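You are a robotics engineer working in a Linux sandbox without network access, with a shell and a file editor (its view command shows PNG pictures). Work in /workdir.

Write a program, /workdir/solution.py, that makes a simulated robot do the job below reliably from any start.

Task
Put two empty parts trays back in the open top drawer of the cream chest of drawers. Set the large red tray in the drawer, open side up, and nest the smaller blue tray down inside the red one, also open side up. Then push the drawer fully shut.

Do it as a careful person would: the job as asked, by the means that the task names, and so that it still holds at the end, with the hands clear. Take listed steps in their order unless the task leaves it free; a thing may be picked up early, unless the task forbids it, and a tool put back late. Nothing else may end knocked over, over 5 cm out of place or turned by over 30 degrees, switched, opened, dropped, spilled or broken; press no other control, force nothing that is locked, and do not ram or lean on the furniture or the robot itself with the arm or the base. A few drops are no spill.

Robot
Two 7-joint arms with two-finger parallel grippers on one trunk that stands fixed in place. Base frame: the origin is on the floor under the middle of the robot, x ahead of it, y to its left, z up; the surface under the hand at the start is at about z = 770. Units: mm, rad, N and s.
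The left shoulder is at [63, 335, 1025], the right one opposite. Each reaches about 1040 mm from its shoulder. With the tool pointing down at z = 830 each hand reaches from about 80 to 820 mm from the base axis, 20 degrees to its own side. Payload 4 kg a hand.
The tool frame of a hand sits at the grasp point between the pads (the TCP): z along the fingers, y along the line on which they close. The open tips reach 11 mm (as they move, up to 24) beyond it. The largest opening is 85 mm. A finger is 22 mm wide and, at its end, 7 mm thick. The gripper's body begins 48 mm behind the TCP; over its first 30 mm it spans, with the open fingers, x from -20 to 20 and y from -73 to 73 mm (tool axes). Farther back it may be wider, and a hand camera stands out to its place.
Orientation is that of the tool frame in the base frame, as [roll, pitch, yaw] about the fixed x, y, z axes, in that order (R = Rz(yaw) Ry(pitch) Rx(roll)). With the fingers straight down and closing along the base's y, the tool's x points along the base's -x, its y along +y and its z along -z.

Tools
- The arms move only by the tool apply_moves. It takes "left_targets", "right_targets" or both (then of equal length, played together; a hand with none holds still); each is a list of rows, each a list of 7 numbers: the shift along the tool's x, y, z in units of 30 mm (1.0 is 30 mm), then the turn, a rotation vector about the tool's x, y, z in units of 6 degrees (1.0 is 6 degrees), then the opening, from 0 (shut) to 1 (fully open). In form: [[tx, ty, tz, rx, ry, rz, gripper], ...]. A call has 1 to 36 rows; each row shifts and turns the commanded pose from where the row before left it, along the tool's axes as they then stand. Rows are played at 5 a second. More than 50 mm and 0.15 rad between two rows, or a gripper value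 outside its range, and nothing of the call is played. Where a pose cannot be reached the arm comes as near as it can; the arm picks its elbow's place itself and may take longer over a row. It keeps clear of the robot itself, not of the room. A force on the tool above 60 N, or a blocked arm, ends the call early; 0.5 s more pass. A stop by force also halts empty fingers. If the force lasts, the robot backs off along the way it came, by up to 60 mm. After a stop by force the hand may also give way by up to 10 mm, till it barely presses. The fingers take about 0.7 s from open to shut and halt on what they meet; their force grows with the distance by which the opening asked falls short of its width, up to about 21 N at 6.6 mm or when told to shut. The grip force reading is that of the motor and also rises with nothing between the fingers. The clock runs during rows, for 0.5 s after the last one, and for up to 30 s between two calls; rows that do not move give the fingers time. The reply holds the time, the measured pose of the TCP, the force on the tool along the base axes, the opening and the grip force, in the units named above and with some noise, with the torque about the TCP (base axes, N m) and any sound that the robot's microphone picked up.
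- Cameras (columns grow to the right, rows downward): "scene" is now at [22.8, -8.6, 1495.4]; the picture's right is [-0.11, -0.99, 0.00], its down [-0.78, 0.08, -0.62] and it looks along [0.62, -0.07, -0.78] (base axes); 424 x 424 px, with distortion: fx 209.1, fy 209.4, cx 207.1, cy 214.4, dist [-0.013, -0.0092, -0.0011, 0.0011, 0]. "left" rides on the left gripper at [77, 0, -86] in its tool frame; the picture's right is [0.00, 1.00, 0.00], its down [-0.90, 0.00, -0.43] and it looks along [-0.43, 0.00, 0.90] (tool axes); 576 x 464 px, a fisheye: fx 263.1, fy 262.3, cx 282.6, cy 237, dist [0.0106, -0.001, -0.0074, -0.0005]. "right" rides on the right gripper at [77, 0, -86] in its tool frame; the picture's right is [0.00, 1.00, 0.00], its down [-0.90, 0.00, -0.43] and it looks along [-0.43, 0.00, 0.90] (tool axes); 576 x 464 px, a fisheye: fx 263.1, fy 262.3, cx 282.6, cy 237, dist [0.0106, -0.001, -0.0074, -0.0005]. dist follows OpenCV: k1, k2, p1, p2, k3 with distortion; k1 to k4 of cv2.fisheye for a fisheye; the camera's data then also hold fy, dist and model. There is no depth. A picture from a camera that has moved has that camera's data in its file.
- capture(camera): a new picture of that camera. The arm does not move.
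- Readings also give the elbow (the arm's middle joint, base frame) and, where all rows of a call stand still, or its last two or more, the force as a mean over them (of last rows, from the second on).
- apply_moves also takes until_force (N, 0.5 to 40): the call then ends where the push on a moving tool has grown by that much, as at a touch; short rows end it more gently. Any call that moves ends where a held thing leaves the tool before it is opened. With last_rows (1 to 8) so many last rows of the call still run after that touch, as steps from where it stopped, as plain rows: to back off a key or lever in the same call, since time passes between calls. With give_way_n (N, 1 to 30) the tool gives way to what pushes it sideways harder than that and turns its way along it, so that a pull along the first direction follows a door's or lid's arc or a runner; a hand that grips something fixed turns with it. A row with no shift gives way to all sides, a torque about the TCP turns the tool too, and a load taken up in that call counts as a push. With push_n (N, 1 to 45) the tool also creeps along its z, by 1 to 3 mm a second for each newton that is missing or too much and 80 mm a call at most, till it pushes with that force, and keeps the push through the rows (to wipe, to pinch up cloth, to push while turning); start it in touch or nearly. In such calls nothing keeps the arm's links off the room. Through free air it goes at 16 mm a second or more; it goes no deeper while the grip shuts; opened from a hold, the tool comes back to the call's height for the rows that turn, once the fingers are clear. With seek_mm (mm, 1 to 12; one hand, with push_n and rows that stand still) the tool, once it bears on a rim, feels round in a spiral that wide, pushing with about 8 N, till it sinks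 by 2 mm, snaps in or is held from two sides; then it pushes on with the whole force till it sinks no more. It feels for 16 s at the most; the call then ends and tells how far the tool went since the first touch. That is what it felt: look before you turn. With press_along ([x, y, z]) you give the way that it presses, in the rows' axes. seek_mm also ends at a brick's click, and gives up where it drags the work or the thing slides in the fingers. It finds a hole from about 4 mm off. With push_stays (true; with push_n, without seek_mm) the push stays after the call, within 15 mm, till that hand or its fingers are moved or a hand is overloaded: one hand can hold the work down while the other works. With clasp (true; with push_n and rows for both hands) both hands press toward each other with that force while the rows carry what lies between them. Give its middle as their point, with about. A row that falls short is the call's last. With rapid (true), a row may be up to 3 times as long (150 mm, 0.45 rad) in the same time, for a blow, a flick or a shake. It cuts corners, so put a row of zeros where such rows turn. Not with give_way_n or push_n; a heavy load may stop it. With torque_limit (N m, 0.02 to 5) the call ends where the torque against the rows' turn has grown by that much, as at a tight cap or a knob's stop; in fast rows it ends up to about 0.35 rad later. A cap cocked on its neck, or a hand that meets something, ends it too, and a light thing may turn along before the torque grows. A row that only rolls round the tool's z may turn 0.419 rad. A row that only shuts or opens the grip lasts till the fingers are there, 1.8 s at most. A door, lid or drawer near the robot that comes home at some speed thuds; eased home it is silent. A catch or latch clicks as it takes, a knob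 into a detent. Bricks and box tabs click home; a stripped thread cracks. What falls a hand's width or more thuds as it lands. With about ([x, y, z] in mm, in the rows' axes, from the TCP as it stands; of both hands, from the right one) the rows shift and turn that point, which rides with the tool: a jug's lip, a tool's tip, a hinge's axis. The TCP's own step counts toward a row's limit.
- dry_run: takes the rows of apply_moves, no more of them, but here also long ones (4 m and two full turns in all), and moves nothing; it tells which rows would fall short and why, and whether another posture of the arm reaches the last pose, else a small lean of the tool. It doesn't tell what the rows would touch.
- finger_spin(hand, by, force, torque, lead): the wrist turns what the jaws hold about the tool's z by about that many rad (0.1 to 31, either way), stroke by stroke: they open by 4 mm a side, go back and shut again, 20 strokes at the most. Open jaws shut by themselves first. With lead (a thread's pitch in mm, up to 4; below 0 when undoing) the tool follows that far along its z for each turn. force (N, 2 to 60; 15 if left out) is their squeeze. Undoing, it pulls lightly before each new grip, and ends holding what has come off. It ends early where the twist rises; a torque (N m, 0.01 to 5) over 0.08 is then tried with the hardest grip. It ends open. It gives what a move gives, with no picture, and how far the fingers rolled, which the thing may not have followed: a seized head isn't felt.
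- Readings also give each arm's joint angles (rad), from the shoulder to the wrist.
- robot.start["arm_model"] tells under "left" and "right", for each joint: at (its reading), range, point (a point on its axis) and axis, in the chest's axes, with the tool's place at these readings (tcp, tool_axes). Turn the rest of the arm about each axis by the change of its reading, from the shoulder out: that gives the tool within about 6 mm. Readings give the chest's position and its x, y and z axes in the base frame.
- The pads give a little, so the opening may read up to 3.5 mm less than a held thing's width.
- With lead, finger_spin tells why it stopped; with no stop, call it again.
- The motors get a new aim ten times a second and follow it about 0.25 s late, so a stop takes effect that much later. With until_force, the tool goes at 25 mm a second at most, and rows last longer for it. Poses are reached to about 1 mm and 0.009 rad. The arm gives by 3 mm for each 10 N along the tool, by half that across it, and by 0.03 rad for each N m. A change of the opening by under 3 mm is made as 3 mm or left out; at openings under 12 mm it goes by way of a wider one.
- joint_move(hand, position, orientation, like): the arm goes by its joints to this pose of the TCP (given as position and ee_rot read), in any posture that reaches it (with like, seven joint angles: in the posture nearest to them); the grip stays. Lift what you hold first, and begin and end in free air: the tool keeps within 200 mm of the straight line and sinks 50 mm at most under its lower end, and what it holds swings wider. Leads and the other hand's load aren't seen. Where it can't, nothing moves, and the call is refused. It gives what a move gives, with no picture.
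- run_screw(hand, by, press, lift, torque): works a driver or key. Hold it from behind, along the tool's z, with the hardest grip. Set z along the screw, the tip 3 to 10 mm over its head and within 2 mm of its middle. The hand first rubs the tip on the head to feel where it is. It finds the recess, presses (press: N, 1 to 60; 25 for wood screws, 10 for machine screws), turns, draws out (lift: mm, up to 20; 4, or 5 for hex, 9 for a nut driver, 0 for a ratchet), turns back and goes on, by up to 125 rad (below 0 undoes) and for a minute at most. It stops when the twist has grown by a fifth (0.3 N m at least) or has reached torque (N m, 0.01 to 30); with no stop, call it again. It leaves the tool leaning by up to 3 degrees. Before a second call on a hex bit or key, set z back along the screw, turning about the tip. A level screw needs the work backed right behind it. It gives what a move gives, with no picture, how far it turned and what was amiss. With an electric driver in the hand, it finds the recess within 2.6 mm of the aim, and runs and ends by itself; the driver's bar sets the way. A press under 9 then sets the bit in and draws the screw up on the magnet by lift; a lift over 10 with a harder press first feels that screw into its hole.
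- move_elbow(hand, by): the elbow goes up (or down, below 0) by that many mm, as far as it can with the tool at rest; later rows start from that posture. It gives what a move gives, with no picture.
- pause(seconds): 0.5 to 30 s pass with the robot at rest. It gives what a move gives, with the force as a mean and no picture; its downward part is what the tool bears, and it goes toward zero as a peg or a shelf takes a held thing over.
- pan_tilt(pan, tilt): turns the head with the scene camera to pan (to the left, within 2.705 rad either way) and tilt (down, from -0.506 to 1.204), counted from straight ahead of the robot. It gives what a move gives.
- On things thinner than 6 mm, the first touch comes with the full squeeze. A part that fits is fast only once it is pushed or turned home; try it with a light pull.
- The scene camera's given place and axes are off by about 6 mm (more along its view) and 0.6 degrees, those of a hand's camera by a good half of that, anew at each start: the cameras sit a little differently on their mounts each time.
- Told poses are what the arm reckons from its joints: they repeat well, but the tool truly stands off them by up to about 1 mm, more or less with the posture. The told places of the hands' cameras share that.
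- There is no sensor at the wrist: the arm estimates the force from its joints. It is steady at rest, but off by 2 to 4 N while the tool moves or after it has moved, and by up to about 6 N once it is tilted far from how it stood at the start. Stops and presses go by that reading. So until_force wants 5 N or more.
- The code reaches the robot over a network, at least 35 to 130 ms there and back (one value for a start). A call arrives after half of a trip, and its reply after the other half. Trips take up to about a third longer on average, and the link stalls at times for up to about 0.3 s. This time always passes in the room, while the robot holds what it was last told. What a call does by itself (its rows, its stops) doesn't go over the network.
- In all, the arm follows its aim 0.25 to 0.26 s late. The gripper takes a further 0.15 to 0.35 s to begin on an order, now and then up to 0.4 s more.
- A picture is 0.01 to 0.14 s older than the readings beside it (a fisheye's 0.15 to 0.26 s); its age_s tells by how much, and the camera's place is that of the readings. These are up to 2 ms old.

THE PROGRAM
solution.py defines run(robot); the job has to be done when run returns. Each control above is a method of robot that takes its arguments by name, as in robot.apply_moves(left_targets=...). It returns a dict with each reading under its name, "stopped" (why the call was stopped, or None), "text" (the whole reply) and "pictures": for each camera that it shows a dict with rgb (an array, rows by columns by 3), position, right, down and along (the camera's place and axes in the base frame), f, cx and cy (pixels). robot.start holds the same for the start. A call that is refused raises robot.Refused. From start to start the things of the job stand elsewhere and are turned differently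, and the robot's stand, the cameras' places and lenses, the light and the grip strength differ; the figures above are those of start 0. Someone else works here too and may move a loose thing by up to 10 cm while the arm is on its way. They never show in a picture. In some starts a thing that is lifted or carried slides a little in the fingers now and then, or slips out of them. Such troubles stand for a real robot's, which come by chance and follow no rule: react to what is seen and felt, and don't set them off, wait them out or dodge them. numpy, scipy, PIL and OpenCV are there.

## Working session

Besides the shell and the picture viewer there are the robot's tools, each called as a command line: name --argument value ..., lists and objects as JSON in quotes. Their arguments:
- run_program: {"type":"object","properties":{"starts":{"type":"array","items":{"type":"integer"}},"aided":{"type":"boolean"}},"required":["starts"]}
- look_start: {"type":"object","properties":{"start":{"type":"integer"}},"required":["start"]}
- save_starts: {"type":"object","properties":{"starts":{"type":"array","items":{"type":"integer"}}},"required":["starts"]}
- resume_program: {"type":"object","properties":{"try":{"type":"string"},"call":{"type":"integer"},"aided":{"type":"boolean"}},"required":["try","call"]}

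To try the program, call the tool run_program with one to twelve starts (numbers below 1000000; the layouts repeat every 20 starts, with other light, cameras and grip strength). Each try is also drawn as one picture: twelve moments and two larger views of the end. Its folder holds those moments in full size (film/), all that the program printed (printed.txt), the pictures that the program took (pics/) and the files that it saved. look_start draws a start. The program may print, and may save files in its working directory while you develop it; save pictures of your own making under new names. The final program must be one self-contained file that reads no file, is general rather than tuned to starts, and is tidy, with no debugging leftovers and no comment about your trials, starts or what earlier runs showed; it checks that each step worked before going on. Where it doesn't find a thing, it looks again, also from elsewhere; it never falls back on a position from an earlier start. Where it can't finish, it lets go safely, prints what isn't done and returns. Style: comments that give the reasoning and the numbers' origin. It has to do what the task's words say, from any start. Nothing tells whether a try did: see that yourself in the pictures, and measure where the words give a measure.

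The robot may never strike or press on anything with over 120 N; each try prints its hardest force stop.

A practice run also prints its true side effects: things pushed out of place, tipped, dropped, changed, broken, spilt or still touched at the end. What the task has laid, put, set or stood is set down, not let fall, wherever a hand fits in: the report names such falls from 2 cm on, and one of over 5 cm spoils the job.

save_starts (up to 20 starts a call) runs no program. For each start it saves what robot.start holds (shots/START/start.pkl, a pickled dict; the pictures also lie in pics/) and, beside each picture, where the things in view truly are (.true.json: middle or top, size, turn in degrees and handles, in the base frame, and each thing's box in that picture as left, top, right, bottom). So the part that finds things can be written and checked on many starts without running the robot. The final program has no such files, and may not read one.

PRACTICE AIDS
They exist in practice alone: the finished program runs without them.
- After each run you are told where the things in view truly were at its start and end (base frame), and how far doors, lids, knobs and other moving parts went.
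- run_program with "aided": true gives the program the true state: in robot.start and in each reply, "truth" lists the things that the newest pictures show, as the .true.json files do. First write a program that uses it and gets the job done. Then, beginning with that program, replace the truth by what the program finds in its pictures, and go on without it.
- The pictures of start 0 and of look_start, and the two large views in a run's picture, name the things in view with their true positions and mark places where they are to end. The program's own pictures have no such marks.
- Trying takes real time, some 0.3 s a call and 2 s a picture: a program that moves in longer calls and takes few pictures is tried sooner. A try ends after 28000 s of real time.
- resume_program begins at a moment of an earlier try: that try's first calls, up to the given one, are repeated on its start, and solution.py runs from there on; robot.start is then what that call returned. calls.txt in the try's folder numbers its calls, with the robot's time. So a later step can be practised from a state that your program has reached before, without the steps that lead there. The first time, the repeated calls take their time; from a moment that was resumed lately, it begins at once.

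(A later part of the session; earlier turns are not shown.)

```bash
cd /workdir && ls && ls dev runs && wc -l dev/p*.py && cat dev/p1_geometry.py
```

```text
dev
m0.png
m1.png
pics
runs
shots
solution.py
start0
dev:
build.py
cam.py
ed.py
exlib.py
hook.py
mont.py
p1_geometry.py
p2_vision.py
p3_plan.py
p4_body.py
p5_job.py
rect.py
show.sh
sol.py
t1.py
t2.py
t3.py
t4.py
t5.py
t6.py
t7.py
t8.py
t9.py
util.py

runs:
002_start10
003_start0
004_start0
005_start10
006_start1
006_start19
006_start3
006_start6
  206 dev/p1_geometry.py
  301 dev/p2_vision.py
  246 dev/p3_plan.py
   87 dev/p4_body.py
  327 dev/p5_job.py
 1167 total
"""Nest the red and the blue tray in the open drawer, then push the drawer shut.

The chest and the trays are found by fitting their outlines to the pictures. A tray is
pinched by one wall. Only a grip on a short wall leaves the hand room in the drawer, so a
tray that cannot be taken that way is first set down at a handier place on the chest.
Every move of a tray starts from a fresh look and is checked by another one, so a tray that
was shifted or has slipped is simply taken up again from where it lies.

Lengths are in mm, angles in rad, forces in N. A pose is a 4 x 4 matrix in the base frame.
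"""
from collections import namedtuple
from itertools import product

import cv2
import numpy as np
from numpy.linalg import inv, norm
from scipy.ndimage import map_coordinates
from scipy.spatial.transform import Rotation

DEG = np.pi / 180
HANDS = ("left", "right")

# Outer length, width and height of the trays. A tray's frame lies in the middle of its
# underside, with x along its length. The green tray only has to be kept clear of.
TRAY_SIZE = {"red": (300, 200, 50), "blue": (250, 160, 40), "green": (300, 180, 40)}
TRAY_WALL, TRAY_FLOOR, TRAY_CORNER = 4, 4, 15

# The chest's frame lies on the front edge of its top, over the middle of the drawer, with x
# the way the drawer opens and z up. These are the furniture's own measures.
CHEST_HALF_WIDTH = 760
CHEST_HEIGHT = 1000       # only seeds the search: the robot stands up to 10 mm higher or lower
DRAWER_FLOOR, DRAWER_SIDE_TOP, DRAWER_FRONT_TOP = -228, -49, -30
DRAWER_HALF_INSIDE, DRAWER_HALF_OUTSIDE = 214, 232
DRAWER_UNDERSIDE = -242
DRAWER_INNER_FRONT = -44  # x of the inside of the front wall when shut
DRAWER_FACE = -3          # x of the front's face when shut: the top overhangs it a little

FINGER_TIP = 24           # the nearly shut tips reach this far beyond the TCP
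FULL_OPENING = 85


class GiveUp(Exception):
    """The job cannot go on; the message says why."""


# ---------------------------------------------------------------------------- geometry

def pose_at(position=(0, 0, 0), turn=(0, 0, 0)):
    """A pose from a position and a rotation vector."""
    pose = np.eye(4)
    pose[:3, :3] = Rotation.from_rotvec(turn).as_matrix()
    pose[:3, 3] = position
    return pose


def carry(pose, points):
    """Points given in the frame of a pose (or of each of many), in the outer frame."""
    return np.asarray(points) @ pose[..., :3, :3].swapaxes(-1, -2) + pose[..., None, :3, 3]


def turn_of(pose):
    return Rotation.from_matrix(pose[:3, :3]).as_rotvec()


def yaw_of(pose):
    return np.arctan2(pose[..., 1, 0], pose[..., 0, 0])


def tilt_of(pose):
    return np.arccos(np.clip(pose[2, 2], -1, 1))


def unit(vectors):
    return vectors / (norm(vectors, axis=-1, keepdims=True) + 1e-9)


def grid(*axes):
    """All combinations of the given coordinates, one point a row."""
    return np.stack(np.meshgrid(*axes, indexing="ij"), -1).reshape(-1, len(axes)).astype(float)


class Box:
    """A box between two corners in the frame of a pose: an obstacle to hands and to sight."""

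    def __init__(self, pose, low, high):
        self.into = inv(pose)
        self.low, self.high = np.minimum(low, high), np.maximum(low, high)

    def distance(self, points):
        """Distance of points from the box, below zero inside it."""
        local = carry(self.into, points)
        beyond = np.maximum(self.low - local, local - self.high)
        return norm(np.maximum(beyond, 0), axis=-1) + np.minimum(beyond.max(-1), 0)

    def hides(self, eye, points):
        """Whether the lines of sight from the eye to the points pass through the box."""
        start = carry(self.into, [eye])
        way = carry(self.into, points) - start + 1e-9
        a, b = (self.low - start) / way, (self.high - start) / way
        enter, leave = np.minimum(a, b).max(-1), np.maximum(a, b).min(-1)
        return (enter < leave) & (enter < 1) & (leave > 0)


def tray_solids(colour, pose):
    """A tray's floor and four walls as boxes."""
    x, y, z = np.multiply(TRAY_SIZE[colour], (0.5, 0.5, 1))
    solids = [Box(pose, (-x, -y, 0), (x, y, TRAY_FLOOR))]
    for side in (-1, 1):
        solids += [Box(pose, (side * (x - TRAY_WALL), -y, 0), (side * x, y, z)),
                   Box(pose, (-x, side * (y - TRAY_WALL), 0), (x, side * y, z))]
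    return solids


def tray_corners(colour, z=0):
    length, width, _ = TRAY_SIZE[colour]
    return grid([-length / 2, length / 2], [-width / 2, width / 2], [z])


class Chest(namedtuple("Chest", "pose out")):
    """The chest's pose, and how far its drawer stands out."""

    def flatten(self, tray):
        """The tray's pose set exactly on the top or the drawer's floor; None if it lies otherwise."""
        local = inv(self.pose) @ tray
        for level in (0, DRAWER_FLOOR):
            if abs(local[2, 3] - level) < 15 and tilt_of(local) < 4 * DEG:
                return self.pose @ pose_at((*local[:2, 3], level), (0, 0, yaw_of(local)))
        return None

    def front(self):
        """Corners of the drawer's cream front, a board of 494 x 222 x 18 mm."""
        face = self.out + DRAWER_FACE
        return (face - 18, -247, DRAWER_FRONT_TOP - 222), (face, 247, DRAWER_FRONT_TOP)

    def solids(self):
        """The top, the drawer's front, floor and sides, and the shut drawers beside it."""
        face, inner = self.out + DRAWER_FACE, self.out + DRAWER_INNER_FRONT
        outside = DRAWER_HALF_OUTSIDE
        spans = [((-800, -CHEST_HALF_WIDTH, -25), (0, CHEST_HALF_WIDTH, 0)),
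                 self.front(),
                 ((inner, -outside, DRAWER_UNDERSIDE), (face, outside, DRAWER_SIDE_TOP)),
                 ((-500, -outside, DRAWER_UNDERSIDE), (face, outside, DRAWER_FLOOR))]
        for side in (-1, 1):
            spans += [((-500, side * DRAWER_HALF_INSIDE, DRAWER_UNDERSIDE),
                       (face, side * outside, DRAWER_SIDE_TOP)),
                      ((-800, side * 250, -900), (DRAWER_FACE, side * CHEST_HALF_WIDTH, -25))]
        return [Box(self.pose, low, high) for low, high in spans]


def tool_pose(readings, hand):
    turn = Rotation.from_euler("xyz", readings[hand + "_ee_rot"]).as_rotvec()
    return pose_at(readings[hand + "_position"], turn)


class Arm:
    """Shoulder, link lengths and joint limits of one arm, from the robot's own model."""

    def __init__(self, start, hand):
        model = start["arm_model"][hand]
        point = np.array(model["point"])
        self.hand = hand
        self.shoulder = start["chest position"] + point[1] @ np.array(start["chest axes"])
        self.upper, self.fore = norm(point[3] - point[1]), norm(point[5] - point[3])
        self.wrist_to_tcp = norm(model["tcp"] - point[5])
        self.limit = np.array(model["range"])[:, 1]

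    def outline(self, readings):
        """Boxes a little larger than the arm and its hand, to tell what they hide."""
        tool = tool_pose(readings, self.hand)
        pad = readings[self.hand + "_opening"] / 2
        boxes = [Box(tool, (-24, -45, -100), (24, 45, -42)),       # palm
                 Box(tool, (-42, -42, -165), (42, 42, -92)),       # motor
                 Box(tool, (30, -52, -170), (78, 52, -135)),       # housing on the wrist
                 Box(tool, (30, -22, -125), (106, 22, -90))]       # camera, behind its lens
        for side in (-1, 1):
            boxes += [Box(tool, (-17, side * (pad - 5), -45), (17, side * (pad + 18), 28)),
                      Box(tool, (-24, side * pad, -45), (24, side * (pad / 2 + 56), -8)),
                      Box(tool, (-24, 0, -80), (24, side * (pad / 4 + 68), -35))]
        joints = [self.shoulder - (0, 0, 280), self.shoulder, readings[self.hand + "_elbow"],
                  *carry(tool, [(0, 0, -self.wrist_to_tcp), (0, 0, -190)])]
        for a, b in zip(joints, joints[1:]):
            along = np.subtract(b, a)
            turn = Rotation.align_vectors([along], [(0, 0, 1)])[0].as_rotvec()
            boxes.append(Box(pose_at(a, turn), (-52, -52, -45), (52, 52, norm(along) + 45)))
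        return boxes

    def posture(self, tools):
        """For tool poses: the angle left to the nearest joint stop, and the wrist's roll.

        The elbow is taken to stand above the line from shoulder to wrist, which is about
        where the arm keeps it.
        """
        x, z = tools[..., :3, 0], tools[..., :3, 2]
        span = tools[..., :3, 3] - self.wrist_to_tcp * z - self.shoulder
        length, ahead = norm(span, axis=-1), unit(span)
        up = unit((0, 0, 1) - ahead * ahead[..., 2:])
        cos_elbow = (length**2 - self.upper**2 - self.fore**2) / (2 * self.upper * self.fore)
        elbow = np.arccos(np.clip(cos_elbow, -1, 1))
        dip = np.arctan2(self.upper * np.sin(elbow), self.fore + self.upper * np.cos(elbow))
        forearm = ahead * np.cos(dip)[..., None] - up * np.sin(dip)[..., None]
        bend = np.arccos(np.clip((forearm * z).sum(-1), -1, 1))
        roll = np.arctan2((np.cross(forearm, x) * z).sum(-1), (forearm * x).sum(-1))
        # A straight elbow and a straight wrist are singular, so they count as stops too.
        slack = np.minimum.reduce([elbow - 0.3, self.limit[3] - elbow,
                                   bend - 0.3, self.limit[5] - bend])
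        return slack, roll
```

```bash
cd /workdir && cat dev/p2_vision.py
```

```text
# ---------------------------------------------------------------------------- vision

def colour_channels(rgb):
    """Maps from 0 to about 1 in which each sought thing stands out from its surroundings."""
    image = cv2.GaussianBlur(rgb.astype(np.float32), (0, 0), 0.6)
    # The robot, the chest's top and the floor are grey: dull pixels give the colour cast.
    some = image[::4, ::4].reshape(-1, 3)
    dull = some[(some.min(1) > 0.7 * some.max(1)) & (some.max(1) > 30) & (some.max(1) < 240)]
    if len(dull):
        image = image / np.median(dull / dull[:, 1:2], axis=0)
    r, g, b = image.transpose(2, 0, 1)

    def tray(excess, level):
        # The ratio is 0.3 or more on a tray, and about 0.1 on its mirror image in the
        # glossy top. The 40 keeps the grain of dark places from counting as colour.
        return np.clip((excess / (level + 40) - 0.1) / 0.2, 0, 1)

    return {"red": tray(np.minimum(r - 1.6 * g + 0.6 * b, r - b), r),  # nought on grey and wood
            "blue": tray(np.minimum.reduce([b - r, 3 * (g - r), 3 * (b - g)]), b),  # not violet
            "green": tray(g - np.maximum(r, b), g),
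            "wood": np.clip(np.minimum(r - b, 2 * (g - b)) / (r + 40) / 0.3, 0, 1),
            "pale": np.log(b + 20),
            "dark": -np.log(r + 20)}


class View:
    """One picture, with its camera and the boxes of the robot that stand in its way."""

    def __init__(self, camera, picture, screens, mount):
        self.camera, self.picture, self.screens = camera, picture, screens
        self.mount = mount  # how the camera sits on its mount: a small shift and turn
        self.eye = np.array(picture["position"], float)
        self.axes = np.array([picture["right"], picture["down"], picture["along"]], float)
        self.channels = colour_channels(np.asarray(picture["rgb"]))

    def project(self, points, mount_change=0):
        """The pixels at which points show."""
        mount = self.mount + mount_change
        local = (points - self.eye) @ self.axes.T - mount[:3]
        x, y, z = (local - np.cross(mount[3:], local)).T
        p = self.picture
        k = p["dist"]
        if p["model"] == "fisheye":
            radius = np.hypot(x, y) + 1e-9
            angle = np.arctan2(radius, z)
            a2 = np.minimum(angle, 1.3)**2
            scale = angle * (1 + a2 * (k[0] + a2 * (k[1] + a2 * (k[2] + a2 * k[3])))) / radius
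            u, v = x * scale, y * scale
        else:
            x, y = x / np.maximum(z, 1), y / np.maximum(z, 1)
            r2 = np.minimum(x * x + y * y, 3)  # the lens formulas hold within the picture only
            scale = 1 + r2 * (k[0] + r2 * (k[1] + r2 * k[4]))
            u = x * scale + 2 * k[2] * x * y + k[3] * (r2 + 2 * x * x)
            v = y * scale + 2 * k[3] * x * y + k[2] * (r2 + 2 * y * y)
        return np.stack([p["f"] * u + p["cx"], p["fy"] * v + p["cy"]], -1)

    def sees(self, points, screens=()):
        """Which points lie in the picture, hidden neither by the robot nor by the screens."""
        pixels = self.project(points)
        size = self.channels["red"].shape[::-1]
        seen = ((pixels > 3) & (pixels < np.subtract(size, 4))).all(-1)
        seen &= unit(points - self.eye) @ self.axes[2] > np.cos(61 * DEG)  # a fisheye's rim
        for box in [*self.screens, *screens]:
            seen[seen] = ~box.hides(self.eye, points[seen])
        return seen

    def read(self, channel, pixels):
        return map_coordinates(self.channels[channel], [pixels[..., 1], pixels[..., 0]],
                               order=1, mode="nearest")

    def values(self, channel, points, screens=()):
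        """A channel's values where points show in the picture; NaN for points out of sight."""
        flat = points.reshape(-1, 3)
        values = np.where(self.sees(flat, screens), self.read(channel, self.project(flat)), np.nan)
        return values.reshape(points.shape[:-1])


# Points on an outline, each with the outline's direction and a direction into the thing,
# the channel in which the thing stands out, and whether it slides with the drawer.
Edge = namedtuple("Edge", "points along inward channel slides")

# support: the share of the visible outline that lies on an edge in the pictures.
# spread: the uncertainty that is left in x, y, z, the three turns and the drawer's way.
Fit = namedtuple("Fit", "pose out mounts support spread")


def silhouette(low, high, eye, corner=0.0, spacing=8):
    """Outline of an upright box with rounded corners as an eye sees it, in the box's frame."""
    low, high = np.array(low, float), np.array(high, float)
    middle, half = (low + high) / 2, (high - low) / 2 - (corner, corner, 0)
    points, normals = [], []
    for quarter in range(4):
        normal, along, bevel = (np.array([np.cos(a), np.sin(a), 0])
                                for a in (quarter + np.array([0, 1, 0.5])) * np.pi / 2)
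        depth, reach = abs(normal) @ half, abs(along) @ half
        steps = np.linspace(-reach, reach, 2 * int(reach / spacing) + 3)[1:-1]
        points += [*(normal * (depth + corner) + along * steps[:, None])]
        normals += [normal] * len(steps)
        if corner:
            points.append(normal * depth + along * reach + bevel * corner)
            normals.append(bevel)
    points, normals = np.array(points) + middle, np.array(normals)
    # Seen from above, a wall that faces the eye ends at its foot, any other at its rim.
    faces_eye = ((eye - points) * normals).sum(1) > 0
    points[:, 2] = np.where(faces_eye == (eye[2] > middle[2]), low[2], high[2])
    return points, np.cross((0, 0, 1), normals), unit(middle - points)


def find_edges(view, edge, pose, mount_change, screens, reach):
    """Search the picture across the outline, reach mm to each side, for the thing's border.

    Gives the outline's points that have a border near them, the pixels of that border, the
    search directions, their uncertainty in pixels, and how many points were in sight.
    """
    points = carry(pose, edge.points)
    # The sight test is made just outside the outline, so that a thing doesn't hide itself.
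    outside = carry(pose, edge.points - 3 * np.sign(edge.inward))
    seen = view.sees(outside, screens)
    points = points[seen]
    pixels = view.project(points, mount_change)
    along, inward = (view.project(points + way[seen] @ pose[:3, :3].T, mount_change) - pixels
                     for way in (edge.along, edge.inward))
    outward = unit(along[:, ::-1] * (1, -1))
    outward *= -np.sign((outward * inward).sum(1, keepdims=True))
    per_mm = view.picture["f"] / norm(points - view.eye, axis=1)
    share = np.linspace(-1, 1, 41)
    offsets = np.clip(reach * per_mm, 3, 60)[:, None] * share
    line = pixels[:, None] + offsets[..., None] * outward[:, None]
    step = 1.2 * outward[:, None]
    drop = view.read(edge.channel, line - step) - view.read(edge.channel, line + step)
    best = (drop * (1 - 0.4 * share**2)).argmax(1)  # of two like edges, take the nearer
    rows = np.arange(len(best))
    near_best = abs(offsets - offsets[rows, best, None]) < 2
    weight = np.maximum(drop - 0.6 * drop[rows, best, None], 0) * near_best + 1e-9
    bleed = 1.0 if edge.channel in TRAY_SIZE else 0.0  # strong colours blur out by a pixel
    border = pixels + ((weight * offsets).sum(1) / weight.sum(1) - bleed)[:, None] * outward
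    found = drop[rows, best] > 0.2
    noise = np.hypot(0.6, per_mm)  # of the picture, and 1 mm of the model's rounded edges
    return edge.points[seen][found], border[found], outward[found], noise[found], seen.sum()


def fit_outline(views, model, pose, freedom, out=0.0, reaches=(30, 20, 12, 7, 5)):
    """Move a model until its outline lies on the edges in all views.

    model(eye, pose, out) gives the outline's Edges and the boxes that may hide them.
    freedom says how far x, y, z, the three turns and the drawer's way may be off. Each
    camera's seat on its mount is fitted along, within its stated tolerance.
    """
    cameras = sorted({view.camera for view in views})
    slots = {camera: 7 + 6 * i + np.arange(6) for i, camera in enumerate(cameras)}
    prior = np.concatenate([freedom] + [np.repeat((5, 0.6 * DEG) if camera == "scene"
                                                  else (2.5, 0.3 * DEG), 3) for camera in cameras])
    change = np.zeros(len(prior))

    def misses(change, match):
        view, slides, points, border, outward, noise = match
        points = carry(pose @ pose_at(change[:3], change[3:6]), points + (slides * change[6], 0, 0))
        return ((view.project(points, change[slots[view.camera]]) - border) * outward).sum(1) / noise

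    for reach in reaches:
        now = pose @ pose_at(change[:3], change[3:6])
        matches, in_sight = [], 0
        for view in views:
            edges, screens = model(carry(inv(now), [view.eye])[0], now, out + change[6])
            for edge in edges:
                points, *rest, count = find_edges(view, edge, now, change[slots[view.camera]], screens, reach)
                in_sight += count
                if len(points):
                    matches.append((view, edge.slides, points - (edge.slides * change[6], 0, 0), *rest))
        for _ in range(3):  # Gauss-Newton steps, in units of the prior
            normal, slope = np.eye(len(prior)), change / prior
            for match in matches:
                miss = misses(change, match)
                jacobian = np.zeros((len(miss), len(prior)))
                for i in [*range(7), *slots[match[0].camera]]:
                    jacobian[:, i] = (misses(change + 1e-3 * np.diag(prior)[i], match) - miss) / 1e-3
                # Far misses are other things' edges. Neighbouring points share their errors,
                # so each counts for only a fifth of a measurement.
                weighted = jacobian.T * 0.2 / (1 + (miss / max(1, reach / 6))**2)
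                normal += weighted @ jacobian
                slope += weighted @ miss
            change -= np.linalg.solve(normal, slope) * prior
    on_edge = sum((abs(misses(change, match)) < 2).sum() for match in matches)
    return Fit(pose @ pose_at(change[:3], change[3:6]), out + change[6],
               {view.camera: view.mount + change[slots[view.camera]] for view in views},
               on_edge / max(in_sight, 20), np.sqrt(np.diag(inv(normal))) * prior)


def chest_model(eye, pose, out):
    """The front edge of the dark top, the drawer's wooden sides and its cream front."""
    chest = Chest(pose, out)
    top = silhouette((-800, -CHEST_HALF_WIDTH, -1), (0, CHEST_HALF_WIDTH, 0), eye, spacing=16)
    wood = silhouette((0, -DRAWER_HALF_OUTSIDE, DRAWER_UNDERSIDE),
                      (max(out - 25, 0), DRAWER_HALF_OUTSIDE, DRAWER_SIDE_TOP), eye)
    edges = [Edge(*(part[top[0][:, 0] > -1] for part in top), "dark", 0),
             Edge(*(part[abs(wood[0][:, 1]) > DRAWER_HALF_OUTSIDE - 1] for part in wood), "wood", 1),
             Edge(*silhouette(*chest.front(), eye, spacing=10), "pale", 1)]
    return edges, chest.solids()


def fit_chest(views, chest, reaches=(30, 20, 12, 7, 5)):
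    freedom = (40, 40, 10, 1e-4, 1e-4, 5 * DEG, 40)  # it stands level
    return fit_outline(views, chest_model, chest.pose, freedom, chest.out, reaches)


def search_chest(view):
    """Find the chest in a picture of the head camera, knowing nothing of where it stands."""
    def contrast(channel, poses, inside, outside):
        step = view.values(channel, carry(poses, inside)) - view.values(channel, carry(poses, outside))
        return np.nansum(np.clip(step, -0.8, 0.8), axis=-1)

    # The top's front edge is the long line with dark behind it and cream or wood before it.
    along = np.arange(-1000, 1001, 50)
    lines = np.array([pose_at((-away * np.cos(yaw), -away * np.sin(yaw), CHEST_HEIGHT), (0, 0, yaw))
                      for yaw, away in grid(np.arange(110, 251, 2) * DEG, np.arange(150, 900, 15))])
    score = contrast("dark", lines, grid([-16], along, [0]), grid([16], along, [0]))
    fits = []
    for _ in range(3):
        line = lines[score.argmax()]
        score[norm(lines[:, :3, 3] - line[:3, 3], axis=1) < 70] = -np.inf
        # Along that line, the drawer is where wood ends on both sides: at the foot of a
        # side that faces the camera, else at its rim.
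        eye = carry(inv(line), [view.eye])[0]
        places, sides = np.arange(-900, 901, 10), 0
        for side in (-1, 1):
            walls = np.array([grid(np.arange(30, 200, 20), [y],
                                   [DRAWER_UNDERSIDE if side * (eye[1] - y) > 0 else DRAWER_SIDE_TOP])
                              for y in places + side * DRAWER_HALF_OUTSIDE])
            for gap in (15, 35):
                sides += contrast("wood", line, walls - (0, side * gap, 0), walls + (0, side * gap, 0))
        pose = line @ pose_at((0, places[sides.argmax()], 0))
        # It stands out (by 420 mm at the most) as far as the wood goes on.
        outs = np.arange(100, 431, 5)
        fronts = np.array([grid([out], np.linspace(-200, 200, 17), [DRAWER_FRONT_TOP]) for out in outs])
        ends = sum(contrast("wood", pose, fronts - (back, 0, 0), fronts - (10, 0, 0)) for back in (35, 50))
        fits.append(fit_chest([view], Chest(pose, outs[ends.argmax()])))
    return max(fits, key=lambda fit: fit.support)


# How far a tray may be off in x, y, z and the three turns: lying flat on a known surface,
# held by a wall, and lying anyhow.
FLAT = (60, 60, 3, 1e-4, 1e-4, 20 * DEG, 1)
HELD = (20, 20, 10, 6 * DEG, 6 * DEG, 3 * DEG, 1)
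LOOSE = (60, 60, 50, 25 * DEG, 25 * DEG, 25 * DEG, 1)
WELL_SEEN = 0.8  # support from which a fit is believed


def fit_tray(views, colour, pose, freedom, screens, reaches=(30, 20, 12, 7, 5)):
    half = np.multiply(TRAY_SIZE[colour], (0.5, 0.5, 1))

    def model(eye, *_):
        return [Edge(*silhouette(half * (-1, -1, 0), half, eye, TRAY_CORNER), colour, 0)], screens

    return fit_outline(views, model, pose, freedom, reaches=reaches)


def search_tray(views, colour, chest, screens):
    """Rough poses at which a tray may lie on the chest or in the drawer, likeliest first."""
    length, width, height = TRAY_SIZE[colour]
    cell, found = 10, []
    around = np.arange(-190, 191, cell)
    for level, xs, ys in [(0, np.arange(-700, 150, cell), np.arange(-800, 801, cell)),
                          (DRAWER_FLOOR, np.arange(-200, chest.out, cell), np.arange(-220, 221, cell))]:
        # A cell is under the tray only if its foot and its top show the colour in every view.
        shown = np.fmin.reduce([view.values(colour, carry(chest.pose, grid(xs, ys, [level + z])), screens)
                                for view in views for z in (5, height - 5)])
        evidence = np.nan_to_num(2 * shown - 1).reshape(len(xs), len(ys))
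        best = (0.15, None)  # the least share of a tray that has to show
        for yaw in np.arange(0, 180, 5) * DEG:
            local = carry(pose_at(turn=(0, 0, -yaw)), grid(around, around, [0]))
            shape = (abs(local) < (length / 2, width / 2, 1)).all(1).reshape(len(around), -1)
            cover = cv2.filter2D(evidence, -1, shape / shape.sum(), borderType=cv2.BORDER_CONSTANT)
            i, j = np.unravel_index(cover.argmax(), cover.shape)
            if cover[i, j] > best[0]:
                best = (cover[i, j], chest.pose @ pose_at((xs[i], ys[j], level), (0, 0, yaw)))
        if best[1] is not None:
            found.append(best)
    return [pose for _, pose in sorted(found, key=lambda item: -item[0])]


def find_tray(views, colour, chest, screens, last=None):
    """The Fit of a tray that is not held, or None. last is where it was seen before."""
    def placed(fit):
        return fit.support if max(fit.spread[:2]) < 20 else 0

    if last is not None:
        flat = chest.flatten(last)
        fit = fit_tray(views, colour, *((last, LOOSE) if flat is None else (flat, FLAT)), screens)
        if placed(fit) > WELL_SEEN:
            return fit
    rough = search_tray(views, colour, chest, screens)
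    fits = []
    for pose in rough:
        fits.append(fit_tray(views, colour, pose, FLAT, screens))
        if placed(fits[-1]) > WELL_SEEN:
            return fits[-1]
    for pose, turn in product(rough, [(0, 0, 0), (0.3, 0, 0), (-0.3, 0, 0), (0, 0.3, 0), (0, -0.3, 0)]):
        fits.append(fit_tray(views, colour, pose @ pose_at((0, 0, 25), turn), LOOSE, screens,
                             (50, 40, 30, 20, 12, 7, 5)))
    best = max(fits, key=placed, default=None)
    return best if best and placed(best) > 0.7 else None
```

```bash
cd /workdir && cat dev/p3_plan.py dev/p4_body.py
```

```text
# ---------------------------------------------------------------------------- planning

TIP_OVER_FLOOR = 4   # gap between the inner finger and the tray's floor in a grip
CARRY_HEIGHT = 68    # of a tray's underside over the chest: clears the 50 mm of the red tray
HOVER_HEIGHT = 70    # of the hand over its grip: the tips are then 30 mm above the rim
LEAST_SLACK = 0.05   # to a joint's stop
ROLL_RESERVE = 0.35  # the wrist's roll shifts about this much with the elbow's place

# A way to hold a tray: the tool's pose in the tray's frame, the wall (quarter turns from +x,
# so even for the short ones), and how much worse it is than an upright grip at the middle.
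Grip = namedtuple("Grip", "pose wall cost")

# One move of a tray; final says whether the target is its place in the drawer.
Move = namedtuple("Move", "arm grip opening target final")


def between(a, b, share):
    """The pose that lies a share of the way from a to b."""
    pose = a @ pose_at(turn=share * turn_of(inv(a) @ b))
    pose[:3, 3] += share * (b[:3, 3] - a[:3, 3])
    return pose


def through(*poses, count=8):
    """Evenly spaced poses on the straight legs from each pose to the next."""
    return np.array([poses[0]] + [between(a, b, (i + 1) / count)
                                  for a, b in zip(poses, poses[1:]) for i in range(count)])


def shifted(pose, shift):
    pose = pose.copy()
    pose[..., :3, 3] += shift
    return pose


def hand_points(opening):
    """Points on the hand's hull in the tool's frame, measured from its side views."""
    pad = opening / 2
    ring = [(np.cos(a), np.sin(a)) for a in np.arange(8) * np.pi / 4]
    half = np.vstack([grid([-11, 11], [pad, pad + 7], [FINGER_TIP, 12, 0, -10]),  # fingers
                      grid([-18, 18], [pad + 25], [-18]),                         # their links
                      grid([-18, 18], [pad * 0.6 + 45], [-40]),
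                      grid([-20, 20], [pad / 4 + 64], [-60]),                     # knuckles
                      grid([-20, 20], [0], [-48]),                                # palm
                      [(70, 14, -90), (90, 14, -80), (99, 14, -100)],             # camera
                      grid([42, 70], [45], [-140, -162])])                        # housing
    wrist = [(radius * c, radius * s, -back) for c, s in ring
             for radius, back in ((39, 100), (39, 140), (39, 170), (39, 200), (42, 240), (48, 310))]
    return np.vstack([half, half * (1, -1, 1), wrist])


def clearance(poses, points, solids):
    """For each pose, the least distance between the points that ride on it and the solids."""
    placed = carry(poses, points)
    return np.min([box.distance(placed).min(-1) for box in solids], axis=0)


def grips_on(colour):
    """Pinches on each wall. The hand may lean within the wall's plane, which keeps the pads
    flat on it and lengthens the reach; toward the hand's camera there is less room for it."""
    size = TRAY_SIZE[colour]
    grips = []
    for wall, flip, lean, aside in product(range(4), (0, np.pi), (-20, -10, 0, 10, 20, 30, 40, 50),
                                           (0, -0.12, 0.12, -0.28, 0.28)):
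        aside *= size[1 - wall % 2]
        tip = FINGER_TIP * np.cos(lean * DEG) + 11 * abs(np.sin(lean * DEG))
        place = ((size[wall % 2] - TRAY_WALL) / 2, aside, TRAY_FLOOR + TIP_OVER_FLOOR + tip)
        pose = (pose_at(turn=(0, 0, wall * np.pi / 2)) @ pose_at(place, (0, 0, np.pi / 2 + flip))
                @ pose_at(turn=(np.pi, 0, 0)) @ pose_at(turn=(0, lean * DEG, 0)))
        grips.append(Grip(pose, wall, (lean / 30)**2 + (aside / 30)**2))
    return grips


def approach(tool, tray):
    """Two poses over a grip: where the tips clear the rim, and the hover pose behind that.

    The hover pose lies back along the fingers, which takes no more reach than the grip.
    """
    up = tray[..., :3, 2]
    near = shifted(tool, 20 * up)
    back = -tool[..., :3, 2]
    return near, shifted(near, back * (HOVER_HEIGHT - 20) / (back * up).sum(-1, keepdims=True))


def strain(arm, tools):
    """A cost that grows toward the joints' stops, and is infinite beyond them."""
    slack, roll = arm.posture(tools)
    slack = np.minimum(slack, arm.limit[6] - ROLL_RESERVE - abs(roll))
    return np.where(slack > LEAST_SLACK, (np.maximum(0.3 - slack, 0) / 0.15)**2, np.inf)


def can_follow(arm, tools):
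    """Whether the arm can go along these poses without a joint running into its stop."""
    slack, roll = arm.posture(tools)
    return slack.min() > 0 and abs(np.unwrap(roll)).max() < arm.limit[6] - ROLL_RESERVE


def crowding(room, least):
    """A cost for less than 25 mm of room, infinite under the least room."""
    return np.where(room > least, (np.maximum(25 - room, 0) / 12)**2, np.inf)


class Planner:
    """Chooses hand, grip and way for one tray, given the chest and the other trays."""

    def __init__(self, arms, chest, trays, colour):
        self.arms, self.chest, self.colour = arms, chest, colour
        self.others = {other: pose for other, pose in trays.items() if other != colour}
        self.furniture = chest.solids()
        self.neighbours = [box for item in self.others.items() for box in tray_solids(*item)]
        self.corners = tray_corners(colour)

    def in_chest(self, poses):
        return inv(self.chest.pose) @ poses

    def fits_opening(self, tray, margin):
        """Whether a tray at this pose can go straight down into the drawer."""
        x, y, _ = carry(self.in_chest(tray), self.corners).T
        return min(x.min(), self.chest.out + DRAWER_INNER_FRONT - x.max(),
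                   DRAWER_HALF_INSIDE - abs(y).max()) > margin

    def places(self, wall):
        """Where the tray may end up when held by this short wall: that end left or right."""
        away = 1 if wall else -1
        if self.colour == "red":
            # Mid-drawer there are 64 mm beside the tray, just what the knuckles take.
            middle = (self.chest.out + DRAWER_INNER_FRONT) / 2
            base, shift = self.chest.pose @ pose_at((middle, 0, DRAWER_FLOOR), (0, 0, np.pi / 2)), 20
        else:
            # Of the 40 mm of play in the red tray, the outer finger needs a part.
            base, shift = self.others["red"] @ pose_at((0, 0, TRAY_FLOOR)), 5
        places = [base @ pose_at(turn=(0, 0, yaw)) @ pose_at((away * shift, 0, 0)) for yaw in (0, np.pi)]
        return [place for place in places if self.fits_opening(place, 8)]

    def room_cost(self, tools, opening):
        """The fingers may come close to things, the rest of the hand should not."""
        points = hand_points(opening)
        fingers = points[:, 2] > -20
        solids = self.furniture + self.neighbours
        return np.where(clearance(tools, points[fingers], solids) > 2,
                        crowding(clearance(tools, points[~fingers], solids), 7), np.inf)

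    def place_cost(self, arm, tool):
        cost = strain(arm, tool)
        return cost + self.room_cost(tool, 12) if np.isfinite(cost) else np.inf

    def way(self, arm, hold, start, target):
        """Tool poses that carry the tray from start to above the target, or None.

        The tray stays over the chest or the drawer as far as the arm can manage, so that it
        does not end on the floor if it slips.
        """
        height = self.chest.pose[2, 3] + CARRY_HEIGHT
        end = shifted(target, (0, 0, height - target[2, 3]))
        start = shifted(start, (0, 0, max(height - start[2, 3], 0)))
        # Crates stand at the back of the chest: swing no deeper than trays lie anyway.
        deepest = min(carry(self.in_chest(start), self.corners)[:, 0].min() - 25, -450)
        local_start, local_end = self.in_chest(start), self.in_chest(end)
        routes = [[start, end]]
        if local_start[0, 3] < 0 < local_end[0, 3]:
            behind = [shifted(end, (x - local_end[0, 3]) * self.chest.pose[:3, 0]) for x in (-110, -60, -10, 40)]
            routes = [[start, via, end] for via in behind] + routes
        for route in routes:
            # Turning about the tray's middle sweeps least; about the grip it needs less reach.
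            for tools in (through(*route) @ hold, through(*(pose @ hold for pose in route))):
                depth = carry(self.in_chest(tools @ inv(hold)), self.corners)[..., 0]
                if can_follow(arm, tools) and depth.min() > deepest and depth.max() < self.chest.out:
                    return tools
        return None

    def picks(self, tray):
        """(cost, arm, grip, opening) for each way to take the tray from where it lies."""
        grips = grips_on(self.colour)
        tools = tray @ np.array([grip.pose for grip in grips])
        stages = np.array([tools, *approach(tools, tray)])
        picks = []
        for arm in self.arms:
            costs = strain(arm, stages).max(0)
            usable = np.flatnonzero(np.isfinite(costs))
            # Wide fingers forgive more; narrow ones get into a gap beside another tray.
            for opening, extra in ((44, 0), (18, 3)):
                room = self.room_cost(stages[:, usable], opening).max(0)
                picks += [(costs[i] + grips[i].cost + cost + extra, arm, grips[i], opening)
                          for i, cost in zip(usable, room) if np.isfinite(cost)]
                usable = usable[~np.isfinite(room)]
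        return picks

    def can_carry(self, arm, grip, tray, target):
        lifted = approach(tray @ grip.pose, tray)[1] @ inv(grip.pose)
        return self.way(arm, grip.pose, lifted, target) is not None

    def free_spots(self):
        """Poses on the front part of the chest's top that keep a hand's room to other trays."""
        spots = np.array([pose_at((x, y, 0), (0, 0, yaw * DEG)) for x, y, yaw in
                          grid([-125, -175, -225, -275], np.arange(-560, 561, 40), np.arange(0, 360, 22.5))])
        x, y, _ = np.moveaxis(carry(spots, self.corners), -1, 0)
        spots = self.chest.pose @ spots[(x.max(1) < -20) & (abs(y).max(1) < CHEST_HALF_WIDTH - 30)]
        length, width, _ = TRAY_SIZE[self.colour]
        underside = grid(np.linspace(-0.5, 0.5, 7) * length, np.linspace(-0.5, 0.5, 5) * width, [5])
        return spots[clearance(spots, underside, self.neighbours) > 55] if self.neighbours else spots

    def direct_move(self, tray, picks):
        options = [(cost + self.place_cost(arm, place @ grip.pose) + norm(turn_of(inv(tray) @ place)) / 2,
                    Move(arm, grip, opening, place, True))
                   for cost, arm, grip, opening in picks if grip.wall % 2 == 0
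                   for place in self.places(grip.wall)]
        for cost, move in sorted(options, key=lambda option: option[0]):
            if np.isfinite(cost) and self.can_carry(move.arm, move.grip, tray, move.target):
                return cost, move
        return np.inf, None

    def staged_move(self, tray, picks):
        """The move to a spot on the chest from which the tray can go into the drawer."""
        spots = self.free_spots()
        endings = [(self.place_cost(arm, place @ grip.pose) + grip.cost, arm, grip, place)
                   for grip in grips_on(self.colour) if grip.wall % 2 == 0 and grip.cost < 1.2
                   for arm in self.arms for place in self.places(grip.wall)]
        endings = [ending for ending in endings if np.isfinite(ending[0])]
        if not (len(spots) and endings and picks):
            return np.inf, None

        def leg_costs(cost, arm, grip, other_end):
            tools = spots @ grip.pose
            turn = abs((yaw_of(spots) - yaw_of(other_end) + np.pi) % (2 * np.pi) - np.pi)
            return (cost + strain(arm, np.array([tools, *approach(tools, spots)])).max(0)
                    + turn / 2 + norm(spots[:, :3, 3] - other_end[:3, 3], axis=1) / 500)

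        first = np.array([leg_costs(cost, arm, grip, tray) for cost, arm, grip, _ in picks])
        second = np.array([leg_costs(*ending) for ending in endings])
        total = first.min(0) + second.min(0)
        for i in np.argsort(total)[:min(np.isfinite(total).sum(), 60)]:
            _, arm, grip, opening = picks[first[:, i].argmin()]
            _, last_arm, last_grip, place = endings[second[:, i].argmin()]
            if self.can_carry(arm, grip, tray, spots[i]) and self.can_carry(last_arm, last_grip, spots[i], place):
                return total[i], Move(arm, grip, opening, spots[i], False)
        return np.inf, None

    def next_move(self, tray):
        """The best next Move of the tray, or None. A second grip has to be worth its while."""
        picks = self.picks(tray)
        cost, move = self.direct_move(tray, picks)
        if cost > 6:
            staged_cost, staged = self.staged_move(tray, picks)
            if staged_cost + 3 < cost:
                return staged
        return move
# ---------------------------------------------------------------------------- motion

# Speeds as mm and rad for a row; the rows' limits are 50 mm and 0.15 rad.
BRISK, LOADED, CAREFUL, FEELING = (40, 0.13), (24, 0.1), (5, 0.03), (2.5, 0.02)
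TOUCH = 7  # N; the force reading wanders by up to 4 N while the arm moves


def paced(poses, speed, count=0):
    """Poses for the rows along a path, starting and ending gently; at least count of them."""
    lengths = [max(norm(b[:3, 3] - a[:3, 3]) / speed[0], norm(turn_of(inv(a) @ b)) / speed[1], 1e-6)
               for a, b in zip(poses, poses[1:])]
    marks = np.concatenate([[0], np.cumsum(lengths)])
    count = max(count, int(np.ceil(marks[-1])) + 2)
    steps = np.minimum(np.minimum(np.arange(count), np.arange(count)[::-1]) + 1, 3)
    places = np.interp(np.cumsum(steps) / steps.sum() * marks[-1], marks, np.arange(len(poses)))
    legs = np.minimum(places.astype(int), len(poses) - 2)
    return [between(poses[leg], poses[leg + 1], place - leg) for leg, place in zip(legs, places)]


def rolled(arm, tool, roll):
    """The tool turned about its fingers' axis so that the wrist has this roll."""
    return tool @ pose_at(turn=(0, 0, roll - arm.posture(tool)[1]))


def swing(arm, a, b):
    """A path for the empty hand that turns the way round which the wrist's stop allows."""
    roll_a, roll_b = arm.posture(np.array([a, b]))[1]
    path = through(rolled(arm, a, 0), rolled(arm, b, 0), count=12)
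    return [rolled(arm, tool, roll) for tool, roll in zip(path, np.linspace(roll_a, roll_b, len(path)))]


class Body:
    """The robot with its latest readings."""

    def __init__(self, robot):
        self.robot, self.readings = robot, robot.start
        self.arms = [Arm(robot.start, hand) for hand in HANDS]
        self.mounts = {camera: np.zeros(6) for camera in ("scene", *HANDS)}

    def tool(self, arm):
        return tool_pose(self.readings, arm.hand)

    def opening(self, arm):
        return self.readings[arm.hand + "_opening"]

    def holds(self, arm):
        """Whether the shut fingers have a tray's wall between them; empty they read 0."""
        return 1.5 < self.opening(arm) < 2.5 * TRAY_WALL

    def look(self, camera):
        picture = self.robot.capture(camera=camera)["pictures"][camera]
        screens = [box for arm in self.arms for box in arm.outline(self.readings)]
        return View(camera, picture, screens, self.mounts[camera])

    def face(self, point):
        """Turn the head toward a point."""
        x, y, z = point - self.robot.start["pictures"]["scene"]["position"]
        tilt = np.clip(np.arctan2(-z, np.hypot(x, y)), 0, 1.2)
        self.readings = self.robot.pan_tilt(pan=float(np.arctan2(y, x)), tilt=float(tilt))

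    def move_all(self, paths, opening, speed, **options):
        """Take each arm along its path of tool poses. False if something stopped them."""
        paths = {arm: [self.tool(arm), *path] for arm, path in paths.items()}
        count = max(len(paced(path, speed)) for path in paths.values())
        rows = {}
        for arm, path in paths.items():
            poses = [path[0], *paced(path, speed, count)]
            steps = [inv(a) @ b for a, b in zip(poses, poses[1:])]
            rows[arm.hand + "_targets"] = np.array(
                [[*step[:3, 3] / 30, *turn_of(step) / (6 * DEG), opening / FULL_OPENING] for step in steps])
        for first in range(0, count, 36):
            self.readings = self.robot.apply_moves(
                **{name: targets[first:first + 36].tolist() for name, targets in rows.items()}, **options)
            if self.readings["stopped"]:
                return False
        return True

    def move(self, arm, path, opening, speed, **options):
        return self.move_all({arm: path}, opening, speed, **options)

    def arrived(self, arm, pose):
        miss = inv(self.tool(arm)) @ pose
        return norm(miss[:3, 3]) < 5 and norm(turn_of(miss)) < 2.5 * DEG

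    def set_fingers(self, arm, opening):
        rows = [[0, 0, 0, 0, 0, 0, opening / FULL_OPENING]] * 4
        self.readings = self.robot.apply_moves(**{arm.hand + "_targets": rows})
```

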